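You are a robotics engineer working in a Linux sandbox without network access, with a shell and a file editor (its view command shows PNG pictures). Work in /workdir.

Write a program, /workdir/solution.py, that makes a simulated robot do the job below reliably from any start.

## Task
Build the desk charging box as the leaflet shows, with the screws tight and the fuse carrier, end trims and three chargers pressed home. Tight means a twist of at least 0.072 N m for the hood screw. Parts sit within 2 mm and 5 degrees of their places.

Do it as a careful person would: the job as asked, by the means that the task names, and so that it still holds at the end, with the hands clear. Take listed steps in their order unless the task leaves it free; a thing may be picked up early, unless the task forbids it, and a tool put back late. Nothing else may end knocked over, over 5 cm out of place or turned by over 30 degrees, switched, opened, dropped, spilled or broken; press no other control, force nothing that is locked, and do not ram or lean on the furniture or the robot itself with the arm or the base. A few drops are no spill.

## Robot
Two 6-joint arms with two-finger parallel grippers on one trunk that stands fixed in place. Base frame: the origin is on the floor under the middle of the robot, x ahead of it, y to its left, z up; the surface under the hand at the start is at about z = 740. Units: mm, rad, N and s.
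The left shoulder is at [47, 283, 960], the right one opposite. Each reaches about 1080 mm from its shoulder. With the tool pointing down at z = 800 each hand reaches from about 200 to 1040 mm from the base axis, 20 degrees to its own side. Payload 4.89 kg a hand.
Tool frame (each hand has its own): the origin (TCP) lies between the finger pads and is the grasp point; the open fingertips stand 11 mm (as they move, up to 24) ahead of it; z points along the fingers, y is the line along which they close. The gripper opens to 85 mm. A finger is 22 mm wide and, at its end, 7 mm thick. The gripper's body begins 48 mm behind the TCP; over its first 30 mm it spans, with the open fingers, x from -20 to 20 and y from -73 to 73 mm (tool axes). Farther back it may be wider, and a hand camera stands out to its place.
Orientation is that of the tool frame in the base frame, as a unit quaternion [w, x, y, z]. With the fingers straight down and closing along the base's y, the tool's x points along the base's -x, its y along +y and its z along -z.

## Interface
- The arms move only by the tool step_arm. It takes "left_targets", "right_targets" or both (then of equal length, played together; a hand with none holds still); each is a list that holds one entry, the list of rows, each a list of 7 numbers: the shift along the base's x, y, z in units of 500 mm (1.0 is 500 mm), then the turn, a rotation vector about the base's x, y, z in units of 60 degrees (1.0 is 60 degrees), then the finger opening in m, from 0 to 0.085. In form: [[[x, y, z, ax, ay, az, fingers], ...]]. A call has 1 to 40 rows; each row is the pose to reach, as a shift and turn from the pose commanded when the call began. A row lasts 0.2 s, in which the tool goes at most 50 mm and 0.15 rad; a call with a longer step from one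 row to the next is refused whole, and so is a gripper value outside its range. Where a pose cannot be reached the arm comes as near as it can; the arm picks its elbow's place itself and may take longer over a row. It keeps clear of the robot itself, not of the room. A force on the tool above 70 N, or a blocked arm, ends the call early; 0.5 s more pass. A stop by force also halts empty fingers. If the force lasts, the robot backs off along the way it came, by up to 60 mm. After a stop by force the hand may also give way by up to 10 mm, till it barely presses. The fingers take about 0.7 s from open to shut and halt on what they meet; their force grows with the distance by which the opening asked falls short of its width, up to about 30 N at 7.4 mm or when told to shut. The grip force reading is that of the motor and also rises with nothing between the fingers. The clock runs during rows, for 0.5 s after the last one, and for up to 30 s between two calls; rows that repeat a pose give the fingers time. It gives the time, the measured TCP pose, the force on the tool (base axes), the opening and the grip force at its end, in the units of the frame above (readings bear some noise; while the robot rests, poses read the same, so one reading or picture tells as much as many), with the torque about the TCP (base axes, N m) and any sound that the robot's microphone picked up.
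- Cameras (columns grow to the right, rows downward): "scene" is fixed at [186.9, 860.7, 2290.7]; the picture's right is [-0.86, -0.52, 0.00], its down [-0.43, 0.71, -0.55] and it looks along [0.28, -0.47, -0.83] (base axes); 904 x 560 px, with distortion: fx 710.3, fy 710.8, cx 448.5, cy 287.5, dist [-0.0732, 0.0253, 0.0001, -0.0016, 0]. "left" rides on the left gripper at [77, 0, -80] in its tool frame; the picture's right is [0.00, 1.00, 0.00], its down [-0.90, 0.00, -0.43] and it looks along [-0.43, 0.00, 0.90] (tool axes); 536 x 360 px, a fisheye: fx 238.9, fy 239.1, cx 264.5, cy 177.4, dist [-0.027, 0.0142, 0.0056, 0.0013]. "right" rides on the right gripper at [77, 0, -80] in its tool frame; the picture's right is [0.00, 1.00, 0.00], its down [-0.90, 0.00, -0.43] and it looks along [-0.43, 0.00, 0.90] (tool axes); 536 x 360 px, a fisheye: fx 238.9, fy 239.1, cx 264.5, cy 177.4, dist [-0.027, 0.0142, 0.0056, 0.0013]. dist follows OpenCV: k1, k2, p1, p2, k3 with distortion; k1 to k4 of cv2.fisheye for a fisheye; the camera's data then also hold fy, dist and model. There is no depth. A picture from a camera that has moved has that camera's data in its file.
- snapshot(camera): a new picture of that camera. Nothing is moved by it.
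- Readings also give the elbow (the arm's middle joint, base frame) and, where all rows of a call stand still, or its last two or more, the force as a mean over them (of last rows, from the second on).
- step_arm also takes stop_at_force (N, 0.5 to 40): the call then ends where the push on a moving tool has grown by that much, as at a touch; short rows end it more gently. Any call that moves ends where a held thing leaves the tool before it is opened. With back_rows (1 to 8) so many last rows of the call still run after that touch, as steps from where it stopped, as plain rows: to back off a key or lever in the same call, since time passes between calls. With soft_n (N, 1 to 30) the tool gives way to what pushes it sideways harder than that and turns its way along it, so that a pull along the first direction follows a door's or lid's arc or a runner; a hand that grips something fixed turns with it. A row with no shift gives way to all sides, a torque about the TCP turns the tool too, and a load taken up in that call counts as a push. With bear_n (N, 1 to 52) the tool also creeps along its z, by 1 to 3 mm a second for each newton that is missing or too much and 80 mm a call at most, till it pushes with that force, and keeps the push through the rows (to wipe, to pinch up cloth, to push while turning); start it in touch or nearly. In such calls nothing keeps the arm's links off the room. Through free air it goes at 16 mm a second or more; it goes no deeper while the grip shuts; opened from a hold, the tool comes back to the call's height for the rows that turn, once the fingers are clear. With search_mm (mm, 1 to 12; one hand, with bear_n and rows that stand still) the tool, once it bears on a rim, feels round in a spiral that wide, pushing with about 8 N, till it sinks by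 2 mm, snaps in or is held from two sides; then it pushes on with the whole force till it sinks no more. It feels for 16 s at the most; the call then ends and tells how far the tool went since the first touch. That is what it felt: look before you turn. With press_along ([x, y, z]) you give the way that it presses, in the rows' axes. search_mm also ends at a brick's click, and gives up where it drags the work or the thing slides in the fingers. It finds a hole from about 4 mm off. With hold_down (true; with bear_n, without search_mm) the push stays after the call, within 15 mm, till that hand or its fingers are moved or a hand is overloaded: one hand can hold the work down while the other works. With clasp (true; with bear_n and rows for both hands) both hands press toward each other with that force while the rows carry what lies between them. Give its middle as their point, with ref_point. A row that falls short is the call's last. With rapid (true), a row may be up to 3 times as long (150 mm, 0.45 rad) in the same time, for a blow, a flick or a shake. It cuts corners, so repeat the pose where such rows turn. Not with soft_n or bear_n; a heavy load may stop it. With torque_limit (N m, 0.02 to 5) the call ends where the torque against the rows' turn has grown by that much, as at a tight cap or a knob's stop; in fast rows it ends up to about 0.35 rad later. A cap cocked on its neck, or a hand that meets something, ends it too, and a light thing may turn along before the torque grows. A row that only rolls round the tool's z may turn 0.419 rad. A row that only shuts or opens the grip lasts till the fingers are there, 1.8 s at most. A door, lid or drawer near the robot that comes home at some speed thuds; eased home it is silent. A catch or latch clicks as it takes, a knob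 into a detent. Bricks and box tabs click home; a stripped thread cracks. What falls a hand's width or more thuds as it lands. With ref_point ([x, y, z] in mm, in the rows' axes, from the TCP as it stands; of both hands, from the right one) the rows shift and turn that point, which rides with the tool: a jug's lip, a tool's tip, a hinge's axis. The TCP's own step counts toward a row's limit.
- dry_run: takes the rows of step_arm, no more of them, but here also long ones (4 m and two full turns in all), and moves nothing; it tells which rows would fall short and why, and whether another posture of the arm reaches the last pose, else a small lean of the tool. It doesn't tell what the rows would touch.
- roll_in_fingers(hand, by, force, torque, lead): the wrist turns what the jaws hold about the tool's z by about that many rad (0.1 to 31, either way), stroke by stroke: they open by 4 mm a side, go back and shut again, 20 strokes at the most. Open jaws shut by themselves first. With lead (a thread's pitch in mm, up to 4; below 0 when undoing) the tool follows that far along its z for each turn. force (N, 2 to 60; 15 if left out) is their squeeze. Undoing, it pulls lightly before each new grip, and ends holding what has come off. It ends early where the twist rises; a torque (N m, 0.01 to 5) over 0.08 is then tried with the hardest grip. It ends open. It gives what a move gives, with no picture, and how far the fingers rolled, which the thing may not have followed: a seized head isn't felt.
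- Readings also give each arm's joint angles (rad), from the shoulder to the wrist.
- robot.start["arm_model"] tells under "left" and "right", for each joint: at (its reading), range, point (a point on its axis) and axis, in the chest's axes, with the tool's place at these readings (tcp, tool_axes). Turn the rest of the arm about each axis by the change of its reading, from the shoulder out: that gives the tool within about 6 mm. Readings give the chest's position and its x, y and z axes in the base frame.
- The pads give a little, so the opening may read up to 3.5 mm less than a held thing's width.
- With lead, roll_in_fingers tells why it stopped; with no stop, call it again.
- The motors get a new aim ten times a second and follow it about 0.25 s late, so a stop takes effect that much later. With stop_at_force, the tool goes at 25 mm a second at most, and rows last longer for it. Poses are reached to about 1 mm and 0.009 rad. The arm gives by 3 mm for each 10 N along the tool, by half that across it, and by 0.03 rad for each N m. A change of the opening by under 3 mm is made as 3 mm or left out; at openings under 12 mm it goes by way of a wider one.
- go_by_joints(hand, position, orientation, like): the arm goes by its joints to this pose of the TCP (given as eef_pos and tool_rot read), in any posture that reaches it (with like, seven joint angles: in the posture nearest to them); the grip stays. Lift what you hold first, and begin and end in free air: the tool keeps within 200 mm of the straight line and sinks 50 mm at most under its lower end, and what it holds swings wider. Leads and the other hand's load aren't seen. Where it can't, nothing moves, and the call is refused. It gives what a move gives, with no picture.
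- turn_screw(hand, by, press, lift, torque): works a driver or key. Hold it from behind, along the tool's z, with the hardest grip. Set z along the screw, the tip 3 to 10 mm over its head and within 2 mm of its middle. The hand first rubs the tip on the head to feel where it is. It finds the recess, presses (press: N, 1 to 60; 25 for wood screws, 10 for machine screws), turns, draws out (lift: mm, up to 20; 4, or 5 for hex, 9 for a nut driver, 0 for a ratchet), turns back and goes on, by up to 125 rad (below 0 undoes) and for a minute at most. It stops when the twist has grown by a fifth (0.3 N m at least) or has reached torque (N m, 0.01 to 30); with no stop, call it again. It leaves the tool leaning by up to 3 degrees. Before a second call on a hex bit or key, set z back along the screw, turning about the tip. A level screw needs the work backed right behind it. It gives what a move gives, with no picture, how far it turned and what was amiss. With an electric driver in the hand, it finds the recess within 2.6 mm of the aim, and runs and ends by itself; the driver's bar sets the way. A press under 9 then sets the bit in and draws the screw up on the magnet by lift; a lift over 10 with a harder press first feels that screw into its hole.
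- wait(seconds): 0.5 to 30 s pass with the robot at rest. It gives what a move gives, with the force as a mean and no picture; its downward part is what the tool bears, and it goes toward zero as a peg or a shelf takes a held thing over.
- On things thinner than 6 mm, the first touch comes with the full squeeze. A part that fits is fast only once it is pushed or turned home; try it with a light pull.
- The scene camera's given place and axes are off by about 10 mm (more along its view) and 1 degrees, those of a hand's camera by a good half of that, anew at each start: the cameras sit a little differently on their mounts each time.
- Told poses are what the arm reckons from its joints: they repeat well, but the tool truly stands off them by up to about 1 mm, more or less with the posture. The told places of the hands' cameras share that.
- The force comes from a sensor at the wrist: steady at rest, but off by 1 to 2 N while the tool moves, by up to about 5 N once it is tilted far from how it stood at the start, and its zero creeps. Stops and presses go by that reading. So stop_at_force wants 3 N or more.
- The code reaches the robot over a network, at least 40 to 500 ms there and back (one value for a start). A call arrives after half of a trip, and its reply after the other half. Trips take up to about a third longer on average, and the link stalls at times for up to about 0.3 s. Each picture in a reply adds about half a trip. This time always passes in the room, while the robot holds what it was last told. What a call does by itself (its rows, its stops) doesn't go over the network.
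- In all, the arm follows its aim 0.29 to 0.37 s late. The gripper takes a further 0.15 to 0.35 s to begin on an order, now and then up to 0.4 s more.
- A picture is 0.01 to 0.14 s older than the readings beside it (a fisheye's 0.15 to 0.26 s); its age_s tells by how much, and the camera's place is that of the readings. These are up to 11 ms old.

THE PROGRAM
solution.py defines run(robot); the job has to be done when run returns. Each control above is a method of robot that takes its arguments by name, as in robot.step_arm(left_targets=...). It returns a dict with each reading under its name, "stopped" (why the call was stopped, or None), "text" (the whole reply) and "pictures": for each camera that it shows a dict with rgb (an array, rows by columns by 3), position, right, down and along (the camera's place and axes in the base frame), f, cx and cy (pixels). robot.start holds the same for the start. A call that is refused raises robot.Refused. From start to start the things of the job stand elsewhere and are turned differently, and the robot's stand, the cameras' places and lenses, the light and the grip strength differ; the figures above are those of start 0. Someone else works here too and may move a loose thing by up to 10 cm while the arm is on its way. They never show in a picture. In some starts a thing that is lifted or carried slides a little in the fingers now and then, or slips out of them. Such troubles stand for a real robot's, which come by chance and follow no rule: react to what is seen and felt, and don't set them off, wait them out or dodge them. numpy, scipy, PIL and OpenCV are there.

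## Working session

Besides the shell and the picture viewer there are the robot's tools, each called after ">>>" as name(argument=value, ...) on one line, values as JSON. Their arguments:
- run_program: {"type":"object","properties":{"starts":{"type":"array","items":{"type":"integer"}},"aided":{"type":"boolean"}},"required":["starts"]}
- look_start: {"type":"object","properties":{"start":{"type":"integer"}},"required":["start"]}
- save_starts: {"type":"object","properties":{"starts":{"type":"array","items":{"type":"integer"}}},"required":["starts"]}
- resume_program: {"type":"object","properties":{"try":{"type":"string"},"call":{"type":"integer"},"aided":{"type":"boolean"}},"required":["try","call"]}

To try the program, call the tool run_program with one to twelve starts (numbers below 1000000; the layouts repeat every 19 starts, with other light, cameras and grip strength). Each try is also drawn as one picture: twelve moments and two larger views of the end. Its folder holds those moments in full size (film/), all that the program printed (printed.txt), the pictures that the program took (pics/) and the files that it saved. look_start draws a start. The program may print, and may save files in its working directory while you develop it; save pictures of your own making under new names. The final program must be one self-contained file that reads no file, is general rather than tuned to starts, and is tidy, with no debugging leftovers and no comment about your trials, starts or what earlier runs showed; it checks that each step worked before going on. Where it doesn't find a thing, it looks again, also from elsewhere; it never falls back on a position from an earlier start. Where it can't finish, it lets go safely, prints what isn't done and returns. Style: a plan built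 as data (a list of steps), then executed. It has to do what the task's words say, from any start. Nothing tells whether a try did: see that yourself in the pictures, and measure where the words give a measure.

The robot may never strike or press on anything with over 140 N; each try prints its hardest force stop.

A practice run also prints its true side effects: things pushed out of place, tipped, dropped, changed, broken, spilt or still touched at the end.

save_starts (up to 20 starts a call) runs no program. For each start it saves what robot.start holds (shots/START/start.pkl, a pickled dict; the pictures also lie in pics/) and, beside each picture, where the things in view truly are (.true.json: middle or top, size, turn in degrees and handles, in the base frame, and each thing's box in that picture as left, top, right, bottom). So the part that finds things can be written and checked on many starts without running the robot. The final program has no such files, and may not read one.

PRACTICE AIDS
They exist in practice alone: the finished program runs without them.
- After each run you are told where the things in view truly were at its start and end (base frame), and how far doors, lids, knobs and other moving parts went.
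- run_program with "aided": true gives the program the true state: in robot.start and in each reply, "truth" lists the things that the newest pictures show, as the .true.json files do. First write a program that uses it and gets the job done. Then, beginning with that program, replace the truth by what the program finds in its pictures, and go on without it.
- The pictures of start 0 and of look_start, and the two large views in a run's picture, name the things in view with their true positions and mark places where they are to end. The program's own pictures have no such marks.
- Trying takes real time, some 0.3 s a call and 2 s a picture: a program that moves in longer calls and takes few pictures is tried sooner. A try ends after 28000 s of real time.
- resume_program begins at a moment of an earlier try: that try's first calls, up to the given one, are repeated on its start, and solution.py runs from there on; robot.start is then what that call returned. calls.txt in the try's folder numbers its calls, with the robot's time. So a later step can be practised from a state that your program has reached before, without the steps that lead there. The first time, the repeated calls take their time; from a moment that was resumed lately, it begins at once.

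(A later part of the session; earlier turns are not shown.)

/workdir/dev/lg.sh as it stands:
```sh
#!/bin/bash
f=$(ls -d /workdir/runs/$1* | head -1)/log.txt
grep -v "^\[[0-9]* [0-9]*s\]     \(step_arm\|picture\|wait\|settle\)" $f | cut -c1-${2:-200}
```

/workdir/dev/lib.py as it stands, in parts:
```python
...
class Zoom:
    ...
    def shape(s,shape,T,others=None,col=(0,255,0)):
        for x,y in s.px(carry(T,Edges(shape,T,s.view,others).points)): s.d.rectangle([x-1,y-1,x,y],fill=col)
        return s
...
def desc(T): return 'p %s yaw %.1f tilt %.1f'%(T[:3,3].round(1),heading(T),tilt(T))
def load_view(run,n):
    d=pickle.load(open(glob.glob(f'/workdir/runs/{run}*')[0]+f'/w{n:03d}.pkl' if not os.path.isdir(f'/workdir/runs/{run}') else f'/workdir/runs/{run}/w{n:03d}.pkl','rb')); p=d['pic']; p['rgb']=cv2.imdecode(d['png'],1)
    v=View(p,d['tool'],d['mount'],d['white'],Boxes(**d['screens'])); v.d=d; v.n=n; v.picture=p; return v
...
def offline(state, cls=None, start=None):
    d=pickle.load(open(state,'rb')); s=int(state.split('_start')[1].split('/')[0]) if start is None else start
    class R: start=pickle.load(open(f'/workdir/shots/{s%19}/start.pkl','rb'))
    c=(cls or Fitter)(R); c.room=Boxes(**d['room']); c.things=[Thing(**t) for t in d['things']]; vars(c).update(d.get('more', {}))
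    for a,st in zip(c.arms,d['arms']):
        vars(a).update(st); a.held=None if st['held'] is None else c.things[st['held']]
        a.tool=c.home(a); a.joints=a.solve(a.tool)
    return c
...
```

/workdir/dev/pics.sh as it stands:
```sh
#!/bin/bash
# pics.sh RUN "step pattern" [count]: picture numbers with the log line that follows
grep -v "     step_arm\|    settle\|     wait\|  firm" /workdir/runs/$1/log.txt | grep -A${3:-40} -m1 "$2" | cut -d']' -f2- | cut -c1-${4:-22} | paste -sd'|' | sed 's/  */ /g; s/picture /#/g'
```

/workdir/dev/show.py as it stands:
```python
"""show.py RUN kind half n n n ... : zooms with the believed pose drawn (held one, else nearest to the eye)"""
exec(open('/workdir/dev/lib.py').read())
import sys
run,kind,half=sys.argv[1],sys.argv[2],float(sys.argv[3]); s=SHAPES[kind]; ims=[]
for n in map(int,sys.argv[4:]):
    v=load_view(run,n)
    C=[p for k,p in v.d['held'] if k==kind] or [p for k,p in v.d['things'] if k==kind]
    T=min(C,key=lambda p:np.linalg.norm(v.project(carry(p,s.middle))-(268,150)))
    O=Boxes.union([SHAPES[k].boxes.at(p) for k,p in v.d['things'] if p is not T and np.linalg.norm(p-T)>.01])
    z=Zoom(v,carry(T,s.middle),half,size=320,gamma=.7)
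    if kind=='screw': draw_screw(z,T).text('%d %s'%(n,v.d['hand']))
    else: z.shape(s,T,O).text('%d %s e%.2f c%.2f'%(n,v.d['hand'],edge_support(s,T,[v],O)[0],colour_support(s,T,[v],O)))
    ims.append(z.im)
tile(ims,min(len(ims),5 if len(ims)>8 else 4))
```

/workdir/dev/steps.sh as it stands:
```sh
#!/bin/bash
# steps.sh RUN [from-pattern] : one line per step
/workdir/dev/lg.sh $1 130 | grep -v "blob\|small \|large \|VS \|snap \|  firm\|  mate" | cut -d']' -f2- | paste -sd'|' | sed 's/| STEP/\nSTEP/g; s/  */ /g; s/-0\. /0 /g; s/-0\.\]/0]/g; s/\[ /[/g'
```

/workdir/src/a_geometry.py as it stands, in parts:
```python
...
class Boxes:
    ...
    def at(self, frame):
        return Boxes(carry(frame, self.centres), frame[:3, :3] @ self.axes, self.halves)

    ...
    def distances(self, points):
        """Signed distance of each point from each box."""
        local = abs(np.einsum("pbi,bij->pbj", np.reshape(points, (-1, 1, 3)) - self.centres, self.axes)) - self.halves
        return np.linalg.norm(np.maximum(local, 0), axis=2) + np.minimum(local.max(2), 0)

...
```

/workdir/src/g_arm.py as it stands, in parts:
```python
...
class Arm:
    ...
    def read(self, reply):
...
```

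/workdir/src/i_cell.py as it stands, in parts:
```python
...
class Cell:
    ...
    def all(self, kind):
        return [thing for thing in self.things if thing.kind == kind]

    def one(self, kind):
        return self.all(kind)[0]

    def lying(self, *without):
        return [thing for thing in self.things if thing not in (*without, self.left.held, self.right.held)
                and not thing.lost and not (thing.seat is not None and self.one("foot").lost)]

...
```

```bash
cd /workdir
cat > /tmp/t.py <<'EOF'
exec(open('/workdir/dev/lib.py').read())
log=lambda *a:None
c=offline(sorted(glob.glob('/workdir/runs/034_start58/state_*.pkl'))[-1],Builder)
t=[t for t in c.all('screw') if t.seat is None][0]
for u in c.lying(t):
    d=u.shape.bulk.at(u.place).distances(t.centre+8*Z).min()
    if d<70: print(u.kind, round(d,1), desc(u.place))
c=offline(sorted(glob.glob('/workdir/runs/034_start67/state_*.pkl'))[-1],Builder)
d=c.one('driver'); st=c.one('stand'); print(desc(st.place), desc(c.driver_home))
EOF
python3 /tmp/t.py; grep "large tray" runs/034_start58/log.txt; dev/steps.sh 034_start67 | grep "STEP tighten" | head -1 | cut -c1-330; grep -A9 "take driver" runs/034_start67/log.txt | grep step_arm | tail -3 | cut -c1-130;  for s in 68 70 62; do dev/steps.sh 034_start$s | grep "STEP stow" | cut -c1-300; done; grep -h "STOP.*70\|above 70\|overload" runs/034_start62/log.txt | cut -c1-400
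```

```text
trim 45.9 p [ 646.9 -300.   752. ] yaw 0.0 tilt 0.0
tray 0.8 p [ 645.1 -359.8  740. ] yaw -180.0 tilt 0.0
p [1023.7 -206.5  740. ] yaw 2.6 tilt 0.0 p [0. 0. 0.] yaw 0.3 tilt 0.0
[19 50s] large tray 0.29 [ 645.1 -359.8  740. ] y-180.0 t0.0
STEP tighten screw (-160, -15, 35.0) 0| examine stand 0.72 [1023.7 -206.5 740. ] y2.6 t0.0| examine driver 0.50 [1022.6 -206.7 741.9] y2.9 t0.1| take driver right 42.0 [-4.1 0. 208.8] y180.0 t153.0 7.0| confirm 0.65 [-0.39 -0.43 -0.38] [0 -0.2 -1. ]| in hand 0.64 [1.82 0.09 -1.11] [0. -0.4 0.5]| in hand 0.72 [0.64 -0.35 -0.21] [
[745 2031s]     step_arm 12 {'stop_at_force': 5} r [1017.3, -206.2, 950.6] F[-1.0, -0.7, -0.8] M[0.11, -0.18, -0.01] w56.4 g0.1 t 
[746 2033s]     step_arm 3  r [1017.2, -206.7, 950.8] F[-0.4, 0.0, -0.9] M[0.04, -0.18, -0.04] w42.1 g25.2 t 1591.8  
[747 2035s]     step_arm 7  r [1017.2, -207.2, 1025.4] F[-0.6, -0.6, -4.6] M[0.1, -0.13, 0.0] w42.1 g25.1 t 1594.1  
STEP stow driver None 0| in hand 0.71 [-1.07 -0.03 0.03] [0 0.3 -0.1]| stand 0.74 [0.49 -0.07 0 ] [0 0. 0.]| hole [-1.3 -0.2 0 ]| touch [-0.3 -0.3 53.7] [-1.3 -0.5 -3.2]| TROUBLE stow driver the driver does not go into its stand
STEP stow driver None 1| in hand 0.71 [-0.28 -0.04 0 ] [0 0.1 -0.1]| stand 0.68 [0.38 0.22 0 ] [0 0. -0.1]| hole [-1.4 -0.3 0 ]| touch [-0.2 0 0.2] [-2. -0.6 -0.9]| examine driver 0.69 [863.5 -356.1 740.1] y-31.2 t0.2
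STEP stow driver None 0| in hand 0.68 [-2.17 -0.26 0.16] [-0.1 0.7 -0.2]| stand 0.78 [0.03 0.04 -0.01] [0. 0 -0.1]| hole [-1. 0.3 0 ]| touch [0.1 0.3 53.2] [1. -2.4 -4.3]| TROUBLE stow driver the driver does not go into its stand
STEP stow driver None 1| in hand 0.68 [0.12 0.08 0.05] [0. -0.1 0. ]| stand 0.80 [-0.04 0.32 0 ] [0. 0 0.2]| hole [-0.4 0.1 0 ]| touch [0. 0.1 0.3] [2.2 -1.2 -2.5]| examine driver 0.75 [953.5 -370.7 740.3] y8.6 t0.1
STEP stow driver None 0| in hand 0.60 [-1.42 0.57 0.24] [0.1 0.3 0. ]| stand 0.80 [-0.55 -0.29 0 ] [0. 0 0.1]| hole [-0.5 0.3 0 ]| touch [-0.2 0.5 53.9] [-1.3 2.2 -4.2]| TROUBLE stow driver the driver does not go into its stand
STEP stow driver None 1| in hand 0.61 [0.62 -0.11 -0.01] [0 -0.2 0.1]| stand 0.81 [0.01 0.2 0 ] [0. 0 0.]| hole [-0.6 0.5 0 ]| touch [0.9 -0.1 0.4] [0.1 1.8 -3.5]| examine driver 0.52 [868.8 -212. 740.3] y14.8 t0.4
[606 1766s]     step_arm 11 {'stop_at_force': 5} r [442.9, -289.7, 764.6] F[1.1, 0.2, -0.1] M[-0.03, 0.13, 0.0] w8.8 g41.6 t 1369.6 STOP stopped in row 11 (right hand): the force on the tool passed its limit at 70 N (the readings are from after the stop); the commanded pose is now the measured one stops so far: 1, the hardest at 70 N | stopped in row 11 (right hand): the force on the tool passed i
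[620 1791s]     step_arm 15 {'stop_at_force': 5} l [431.6, -289.6, 764.3] F[1.1, 0.3, 1.2] M[-0.04, 0.16, 0.01] w18.0 g0.0 t 1402.6 STOP stopped in row 15 (left hand): the force on the tool changed by as much as was asked; the commanded pose now lies on the row's line, as far along as the tool got stops so far: 1, the hardest at 70 N | stopped in row 15 (left hand): the force on the tool changed b
[631 1822s]     step_arm 20 {'stop_at_force': 5} r [472.9, -19.0, 950.8] F[-5.0, 2.6, -2.5] M[-0.09, -0.71, -0.6] w0.0 g31.5 t 1432.2 STOP stopped in row 15 (right hand): the force on the tool changed by as much as was asked; the commanded pose now lies on the row's line, as far along as the tool got stops so far: 1, the hardest at 70 N | stopped in row 15 (right hand): the force on the tool chang
[647 1860s]     step_arm 12 {'stop_at_force': 5} r [554.0, 274.1, 822.9] F[0.5, 0.5, 1.5] M[-0.08, 0.04, 0.03] w8.8 g42.0 t 1465.1 STOP stopped in row 11 (right hand): the force on the tool changed by as much as was asked; the commanded pose now lies on the row's line, as far along as the tool got stops so far: 1, the hardest at 70 N | stopped in row 11 (right hand): the force on the tool changed 
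[651 1870s]     step_arm 15 {'stop_at_force': 5} r [560.5, 272.3, 815.9] F[1.4, 0.3, 1.2] M[0.02, 0.12, 0.01] w8.8 g41.9 t 1472.2 STOP stopped in row 15 (right hand): the force on the tool changed by as much as was asked; the commanded pose now lies on the row's line, as far along as the tool got stops so far: 1, the hardest at 70 N | stopped in row 15 (right hand): the force on the tool changed b
[681 1933s]     step_arm 18 {'stop_at_force': 5} r [488.7, -63.2, 995.8] F[-0.9, 2.8, -3.6] M[0.14, -0.56, -0.11] w42.0 g41.6 t 1531.4 STOP stopped in row 13 (right hand): the force on the tool changed by as much as was asked; the commanded pose now lies on the row's line, as far along as the tool got stops so far: 1, the hardest at 70 N | stopped in row 13 (right hand): the force on the tool chan
[694 1972s]     step_arm 17 {'stop_at_force': 5} r [458.2, -54.7, 997.9] F[-1.8, 1.1, -2.7] M[-0.11, -0.27, -0.11] w42.0 g41.4 t 1554.5 STOP stopped in row 10 (right hand): the force on the tool changed by as much as was asked; the commanded pose now lies on the row's line, as far along as the tool got stops so far: 1, the hardest at 70 N | stopped in row 10 (right hand): the force on the tool cha
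[710 2018s]     step_arm 18 {'stop_at_force': 5} r [590.4, 258.4, 996.1] F[-1.7, 1.6, -2.6] M[0.09, -0.43, -0.13] w42.0 g41.2 t 1584.0 STOP stopped in row 12 (right hand): the force on the tool changed by as much as was asked; the commanded pose now lies on the row's line, as far along as the tool got stops so far: 1, the hardest at 70 N | stopped in row 12 (right hand): the force on the tool chan
[725 2056s]     step_arm 18 {'stop_at_force': 5} r [560.8, 266.5, 998.0] F[-2.5, 1.3, -2.9] M[-0.11, -0.36, -0.15] w42.0 g41.4 t 1610.1 STOP stopped in row 10 (right hand): the force on the tool changed by as much as was asked; the commanded pose now lies on the row's line, as far along as the tool got stops so far: 1, the hardest at 70 N | stopped in row 10 (right hand): the force on the tool cha
[739 2106s]     step_arm 20 {'stop_at_force': 5} r [864.0, -212.8, 1001.8] F[-1.3, 2.2, -4.2] M[-0.27, -0.3, -0.16] w42.0 g40.9 t 1638.6 STOP stopped in row 8 (right hand): the force on the tool changed by as much as was asked; the commanded pose now lies on the row's line, as far along as the tool got stops so far: 1, the hardest at 70 N | stopped in row 8 (right hand): the force on the tool chan
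[747 2122s]     step_arm 6 {'stop_at_force': 5} r [865.3, -213.0, 948.3] F[0.1, 1.8, -3.5] M[-0.22, -0.13, -0.08] w42.0 g41.7 t 1653.1 STOP stopped in row 6 (right hand): the force on the tool changed by as much as was asked; the commanded pose now lies on the row's line, as far along as the tool got stops so far: 1, the hardest at 70 N | stopped in row 6 (right hand): the force on the tool change
[774 2187s]     step_arm 9 {'stop_at_force': 5} l [478.1, -56.6, 815.5] F[1.3, 0.4, 1.5] M[-0.01, 0.18, -0.02] w22.0 g41.8 t 1708.0 STOP stopped in row 8 (left hand): the force on the tool changed by as much as was asked; the commanded pose now lies on the row's line, as far along as the tool got stops so far: 1, the hardest at 70 N | stopped in row 8 (left hand): the force on the tool changed by 
[790 2235s]     step_arm 8 {'stop_at_force': 5} r [477.8, -56.5, 823.0] F[0.7, 1.0, 0.9] M[-0.14, 0.02, 0.03] w0.0 g31.6 t 1745.5 STOP stopped in row 8 (right hand): the force on the tool changed by as much as was asked; the commanded pose now lies on the row's line, as far along as the tool got stops so far: 1, the hardest at 70 N | stopped in row 8 (right hand): the force on the tool changed by 
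[793 2248s]     step_arm 4 {'stop_at_force': 5} r [477.9, -56.5, 822.9] F[-0.4, 0.5, 2.5] M[-0.04, -0.06, 0.01] w0.0 g31.8 t 1752.3 STOP stopped in row 4 (right hand): the force on the tool changed by as much as was asked; the commanded pose now lies on the row's line, as far along as the tool got stops so far: 1, the hardest at 70 N | stopped in row 4 (right hand): the force on the tool changed b
[811 2288s]     step_arm 8 {'stop_at_force': 5} r [577.4, 266.3, 815.5] F[0.3, 0.4, 2.6] M[-0.05, 0.0, 0.02] w22.0 g42.3 t 1788.7 STOP stopped in row 8 (right hand): the force on the tool changed by as much as was asked; the commanded pose now lies on the row's line, as far along as the tool got stops so far: 1, the hardest at 70 N | stopped in row 8 (right hand): the force on the tool changed by 
[827 2332s]     step_arm 8 {'stop_at_force': 5} l [578.5, 267.3, 823.0] F[1.6, 0.5, 0.3] M[-0.05, 0.24, -0.01] w0.0 g34.0 t 1827.0 STOP stopped in row 7 (left hand): the force on the tool changed by as much as was asked; the commanded pose now lies on the row's line, as far along as the tool got stops so far: 1, the hardest at 70 N | stopped in row 7 (left hand): the force on the tool changed by a
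[830 2345s]     step_arm 4 {'stop_at_force': 5} l [579.0, 267.1, 823.1] F[2.2, 0.5, 0.8] M[-0.04, 0.21, 0.0] w0.0 g33.9 t 1833.9 STOP stopped in row 4 (left hand): the force on the tool changed by as much as was asked; the commanded pose now lies on the row's line, as far along as the tool got stops so far: 1, the hardest at 70 N | stopped in row 4 (left hand): the force on the tool changed by as 
[851 2403s]     step_arm 15 {'stop_at_force': 5} r [520.0, 79.6, 827.6] F[0.1, -0.2, 0.1] M[0.04, -0.01, 0.01] w44.0 g41.4 t 1876.7 STOP stopped in row 8 (right hand): the force on the tool changed by as much as was asked; the commanded pose now lies on the row's line, as far along as the tool got stops so far: 1, the hardest at 70 N | stopped in row 8 (right hand): the force on the tool changed b
[866 2445s]     step_arm 15 {'stop_at_force': 5} l [520.3, 78.8, 841.0] F[1.5, 0.3, 1.7] M[-0.03, 0.22, 0.0] w0.0 g32.4 t 1915.7 STOP stopped in row 15 (left hand): the force on the tool changed by as much as was asked; the commanded pose now lies on the row's line, as far along as the tool got stops so far: 1, the hardest at 70 N | stopped in row 15 (left hand): the force on the tool changed by a
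[869 2458s]     step_arm 4 {'stop_at_force': 5} l [520.6, 78.6, 840.9] F[0.9, 0.1, 2.0] M[0.04, 0.25, 0.0] w0.0 g31.4 t 1922.6 STOP stopped in row 4 (left hand): the force on the tool changed by as much as was asked; the commanded pose now lies on the row's line, as far along as the tool got stops so far: 1, the hardest at 70 N | stopped in row 4 (left hand): the force on the tool changed by as mu
[887 2513s]     step_arm 15 {'stop_at_force': 5} r [536.2, 129.5, 827.2] F[0.8, 0.0, 0.0] M[-0.01, 0.11, 0.02] w44.0 g41.2 t 1961.1 STOP stopped in row 9 (right hand): the force on the tool changed by as much as was asked; the commanded pose now lies on the row's line, as far along as the tool got stops so far: 1, the hardest at 70 N | stopped in row 9 (right hand): the force on the tool changed b
[902 2560s]     step_arm 14 {'stop_at_force': 5} l [535.6, 129.3, 840.9] F[1.6, 0.2, 1.3] M[-0.01, 0.28, 0.01] w0.0 g32.1 t 2000.7 STOP stopped in row 14 (left hand): the force on the tool changed by as much as was asked; the commanded pose now lies on the row's line, as far along as the tool got stops so far: 1, the hardest at 70 N | stopped in row 14 (left hand): the force on the tool changed by
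[905 2572s]     step_arm 4 {'stop_at_force': 5} l [535.7, 129.1, 840.9] F[0.9, 0.4, 2.1] M[-0.01, 0.28, 0.01] w0.0 g30.9 t 2007.6 STOP stopped in row 4 (left hand): the force on the tool changed by as much as was asked; the commanded pose now lies on the row's line, as far along as the tool got stops so far: 1, the hardest at 70 N | stopped in row 4 (left hand): the force on the tool changed by as
[929 2637s]     step_arm 15 {'stop_at_force': 5} r [551.4, 179.7, 826.0] F[0.7, 0.8, -1.2] M[-0.13, 0.12, 0.01] w44.0 g41.1 t 2052.5 STOP stopped in row 8 (right hand): the force on the tool changed by as much as was asked; the commanded pose now lies on the row's line, as far along as the tool got stops so far: 1, the hardest at 70 N | stopped in row 8 (right hand): the force on the tool changed 
[945 2690s]     step_arm 14 {'stop_at_force': 5} l [551.3, 178.4, 841.3] F[1.6, 0.1, 1.3] M[0.04, 0.25, 0.0] w0.0 g31.6 t 2093.4 STOP stopped in row 14 (left hand): the force on the tool changed by as much as was asked; the commanded pose now lies on the row's line, as far along as the tool got stops so far: 1, the hardest at 70 N | stopped in row 14 (left hand): the force on the tool changed by a
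[948 2708s]     step_arm 4 {'stop_at_force': 5} l [551.5, 178.3, 841.0] F[1.6, 0.0, 2.6] M[0.0, 0.35, 0.02] w0.0 g31.9 t 2100.3 STOP stopped in row 4 (left hand): the force on the tool changed by as much as was asked; the commanded pose now lies on the row's line, as far along as the tool got stops so far: 1, the hardest at 70 N | stopped in row 4 (left hand): the force on the tool changed by as m
```

```bash
cd /workdir && dev/pics.sh 034_start63 "searching blue bar" 60 14 | cut -c1-700
```

```text
 searching blu| #7| #7| #7| large blue ba| large blue ba| #7| #7| examine blue | take blue bar| #7| confirm 0.2| TROUBLE fit b| STEP fit blue| #7| #7| examine blue | take blue bar| #7| confirm 0.1| TROUBLE fit b| STEP fit blue| #7| #8| examine blue | take blue bar| #8| confirm 0.2| TROUBLE fit b| STEP fit blue| #8| #8| examine blue | take blue bar| #8| confirm 0.3| TROUBLE fit b| STEP fit blue| #8| #8| examine blue | take blue bar| #8| confirm 0.4| TROUBLE fit b| STEP fit blue| #8| #8| examine blue | take blue bar| #9| confirm 0.4| #9| #9| box 0.60 [-| TROUBLE fit b| END 29| snap 309 {}
```

```bash
cd /workdir
grep -A14 "searching blue bar" runs/034_start63/log.txt | grep -v step_arm | cut -c1-90 | head; grep "picture\|examine" runs/034_start63/log.txt | grep -B2 -m1 "examine blue bar 0.45" | cut -c1-50;  for k in "bar board" "module board" tray stand foot hood "green bar" "brown bar" "blue bar"; do echo "$k: $(for f in runs/03[34]_start*/log.txt; do grep "large $k" $f | head -3 | sed "s/.*large $k //" | cut -c1-4 | sort -r | head -1; done | sort | head -8 | paste -sd' ')"; done; grep -h "leaflet" runs/03[34]_start*/log.txt | grep -v TROUBLE | sed 's/.*leaflet //' | cut -c1-4 | sort | head -8 | paste -sd' '
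```

```text
[215 878s] searching blue bar
[219 886s]     picture 70 right
[221 890s]     picture 71 right
[223 893s]     picture 72 right
[223 896s] large blue bar 0.35 [621.5 -56.3 762. ] y93.0 t0.0
[223 898s] large blue bar 0.43 [625.  -51.8 752. ] y92.6 t0.0
[225 904s]     picture 73 right
[225 904s]     picture 73 right
[228 911s]     picture 74 right
[228 912s] examine blue bar 0.45 [621.7 -48.8 748.
bar board: 0.24 0.32 0.39 0.40 0.42 0.42 0.42 0.43
module board: 0.43 0.45 0.47 0.49 0.50 0.50 0.50 0.50
tray: 0.29 0.33 0.35 0.35 0.38 0.39 0.40 0.42
stand: 0.59 0.59 0.60 0.63 0.65 0.66 0.66 0.68
foot: 0.59 0.61 0.61 0.62 0.63 0.63 0.65 0.66
hood: 0.61 0.66 0.68 0.70 0.71 0.72 0.72 0.72
green bar: 0.49 0.50 0.53 0.54 0.55 0.57 0.58 0.58
brown bar: 0.53 0.55 0.56 0.56 0.57 0.57 0.58 0.59
blue bar: 0.47 0.47 0.49 0.51 0.52 0.53 0.53 0.56
0.32 0.46 0.69 0.71 0.71 0.72 0.72 0.75
```

```bash
cd /workdir && python3 dev/show.py 034_start63 "blue bar" 140 71 73 75 76 84 85 88 89 && cat > /tmp/t.py <<'EOF'
exec(open('/workdir/dev/lib.py').read())
for n in (73,76,85,88):
    v=load_view('034_start63',n); print(n,[(t['centre'],t['yaw'],t['tilt']) for t in v.d['truth'] if 'blue' in t['name']])
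EOF
python3 /tmp/t.py; for f in runs/03[34]_start*/log.txt; do echo -n "$(basename $(dirname $f) | cut -c10-):"; for k in "bar board" tray; do grep -m1 "large $k" $f | sed "s/.*large $k //; s/740.*\] //; s/ t0.0//" | tr -d '\n'; done; echo; done | sed 's/  */ /g' | awk -F: '{print $1%19, $0}' | sort -n | cut -d' ' -f2- | paste -sd'|'
```

```text
trim 45.9 p [ 646.9 -300.   752. ] yaw 0.0 tilt 0.0
tray 0.8 p [ 645.1 -359.8  740. ] yaw -180.0 tilt 0.0
p [1023.7 -206.5  740. ] yaw 2.6 tilt 0.0 p [0. 0. 0.] yaw 0.3 tilt 0.0
57:0.24 [805.4 -12. y175.90.43 [ 763.9 -360.8 y-0.5|1:0.48 [779. -15.1 y0.00.42 [ 664.7 -359.8 y0.2|58:0.43 [777.8 -14.9 y-0.20.29 [ 645.1 -359.8 y-180.0|59:0.44 [827.4 33.9 y-0.00.43 [ 712.8 -309.9 y0.0|60:0.39 [828.7 -65.6 y0.10.38 [ 714.6 -409.2 y-0.0|4:0.40 [868. -77.1 y-2.30.45 [ 762.5 -410.7 y0.0|62:0.46 [777.4 84.4 y-0.00.43 [ 662.8 -260.3 y0.1|63:0.49 [778.5 -14.7 y0.00.42 [ 663.7 -359.5 y0.2|64:0.47 [828.3 -64.8 y0.10.46 [ 714.2 -409. y0.0|8:0.44 [779. 86.3 y-0.10.35 [ 663.8 -258.4 y0.0|66:0.43 [828.3 -65.3 y-0.00.45 [ 713.5 -409.4 y-0.1|10:0.45 [928.1 85.7 y-0.10.51 [ 813.3 -258.6 y-0.1|67:0.42 [927.8 84.5 y0.10.51 [ 813.5 -260.3 y0.0|11:0.44 [778.3 -65.9 y-0.00.40 [ 658.9 -408.9 y9.8|68:0.49 [779.4 -64.7 y0.00.46 [ 659.7 -408.2 y9.7|12:0.50 [778.1 -15.4 y-0.00.35 [ 659.8 -359.8 y0.2|69:0.42 [778. -15.1 y-0.00.33 [ 663.9 -358.6 y0.2|13:0.43 [878.3 -66.4 y-0.10.47 [ 763.7 -410.5 y-0.3|70:0.43 [877.8 -64.6 y-0.00.48 [ 763.5 -408.6 y-0.0|14:0.32 [792. 34.9 y1.40.42 [ 714. -309.7 y-0.0|15:0.42 [ 828.6 -114.5 y0.00.39 [ 714.6 -458.8 y-0.0|16:0.45 [872.4 77.2 y0.80.49 [ 763.5 -258.9 y-0.2|17:0.47 [878.8 34.3 y0.00.48 [ 763.7 -310.1 y-0.3|18:0.46 [874.6 -3.6 y0.30.49 [ 764.4 -358.8 y-0.0Traceback (most recent call last):
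  File "/workdir/dev/show.py", line 8, in <module>
    T=min(C,key=lambda p:np.linalg.norm(v.project(carry(p,s.middle))-(268,150)))
ValueError: min() iterable argument is empty
```

```bash
cd /workdir && python3 dev/show.py 034_start63 "blue bar" 140 75 76 84 85 88 89; cat > /tmp/t.py <<'EOF'
exec(open('/workdir/dev/lib.py').read())
for n in (73,76,85,88):
    v=load_view('034_start63',n); print(n,[(t['centre'],t['yaw'],t['tilt']) for t in v.d['truth'] if 'blue' in t['name']])
EOF
python3 /tmp/t.py; awk '/^def (hunt|support|colour_support|displacements|edge_support)\(/{p=1} /^def /&&!/^def (hunt|support|colour_support|displacements|edge_support)\(/{p=0} p' src/e_fit.py src/a_geometry.py | grep -v '^$'; sed -n 80,87p dev/lib.py
```

```text
73 [([631.0, -61.0, 749.0], -87.0, 0)]
76 [([631.0, -61.0, 749.0], -87.0, 0)]
85 [([631.0, -61.0, 749.0], -87.0, 0)]
88 [([631.0, -61.0, 749.0], -87.0, 0)]
def edge_support(shape, place, views, others=None):
    """The share of the shape's visible edges that the pictures show, and how much edge was in sight."""
    found = total = 0.0
    for edges in matched_edges(shape, place, views, others, 2):
        found += edges.weight @ (edges.quality * np.exp(-(edges.places / 1.2) ** 2)).max(1)
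        total += edges.weight.sum()
    return found / (total + 5), total
def colour_support(shape, place, views, others=None):
    """How well the pictures show the shape's colours on its faces; small patches count for more than their size."""
    sums, counts = np.zeros((2, len(shape.colours)))
    for view in views:
        seen = facing_skin(shape, place, view, others)
        colours = view.colours(carry(place, shape.skin[seen]))
        for index, name in enumerate(shape.colours):
            chosen = shape.tints[seen] == index
            sums[index] += likeness(colours[chosen], name).sum()
            counts[index] += chosen.sum()
    weights = np.sqrt(counts)
    return weights @ (sums / np.maximum(counts, 1)) / (weights.sum() + 0.2)
def support(shape, place, views, others=None):
    return edge_support(shape, place, views, others)[0] * colour_support(shape, place, views, others) ** 0.7
def displacements(pivot, xs, ys, zs, axis=Z, angles=(0,)):
    """Every shift along the pivot's axes combined with every turn about one of them."""
    moves = np.repeat([turn(axis, angle) for angle in angles], len(xs) * len(ys) * len(zs), axis=0)
    moves[:, :3, 3] = np.tile(grid(xs, ys, zs).reshape(-1, 3), (len(angles), 1))
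    return pivot @ moves @ inverse(pivot)
def hunt(shape, place, views, others, moves, slack, axes=None, loyalty=1.02):
    """Tries the shape displaced in each of these ways and fits the best few. Gives support and pose.
    A displaced fit wins only if its support is greater by the factor loyalty.
    """
    lines, length, tints, area = np.zeros(len(moves)), 5.0, np.zeros(len(moves)), 1.0
    for view in views:
        edges, skin = Edges(shape, place, view, others, 2), facing_skin(shape, place, view, others)
        if len(edges.points) < 5 or not len(skin):
            continue
        chosen = slice(None, None, len(edges.points) // 300 + 1)
        skin = skin[np.random.default_rng(0).permutation(len(skin))[:300]]
        points = carry(place, np.r_[edges.points[chosen], shape.skin[skin]])
        nearest = points[np.argsort(np.linalg.norm(points - view.eye, axis=1))[len(points) // 4]]
        piece = Patch(view, nearest, 2 * shape.radius + np.ptp(moves[:, :3, :3] @ nearest + moves[:, :3, 3], axis=0).max(),
                      shape.colours)
        into = (view.into @ moves).astype(np.float32)
        pixels = view.lens.project(points.astype(np.float32) @ into[:, :3, :3].transpose(0, 2, 1) + into[:, None, :3, 3])
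        layers = np.round(np.arctan2(*edges.normals[chosen].T[::-1]) * 8 / np.pi).astype(int) % 8
        weights = np.bincount(shape.tints[skin])[shape.tints[skin]] ** -0.5
        lines += piece.look_up(piece.edge_maps(), layers, pixels[:, :len(layers)]) @ edges.weight[chosen]
        tints += piece.look_up(np.stack(piece.likeness), shape.tints[skin], pixels[:, len(layers):]) @ weights
        length, area = length + edges.weight[chosen].sum(), area + weights.sum()
    trials = []
    for index in np.argsort(-lines * tints)[:40]:
        if len(trials) < 3 and all(max(gap(moves[index] @ place, other)) > 3 for other in trials):
            trials.append(moves[index] @ place)
    trials = [refine(shape, trial, views, others, slack, axes, (3, 2, 1.5)) for trial in [place, *trials]]
    scores = [support(shape, trial, views, others) for trial in trials]
    best = int(np.argmax(np.array(scores) * np.r_[loyalty, np.ones(len(scores) - 1)]))
    return scores[best], trials[best]
def survey_views(run):
    V=load_views(run); out=[]
    for h in ('right','left'):
        W=[v for v in V if v.d['hand']==h]; m=find_mount([v.picture for v in W[:4]])
        N=[View(v.picture,v.tool,m,(1,1,1),v.screens) for v in W]; w=table_grey(N[:4])
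        for n,v in zip(N,W): n.white=w.astype(np.float32); n.d=v.d; n.n=v.n; n.picture=v.picture
        out+=N
    return sorted(out,key=lambda v:v.n)
```

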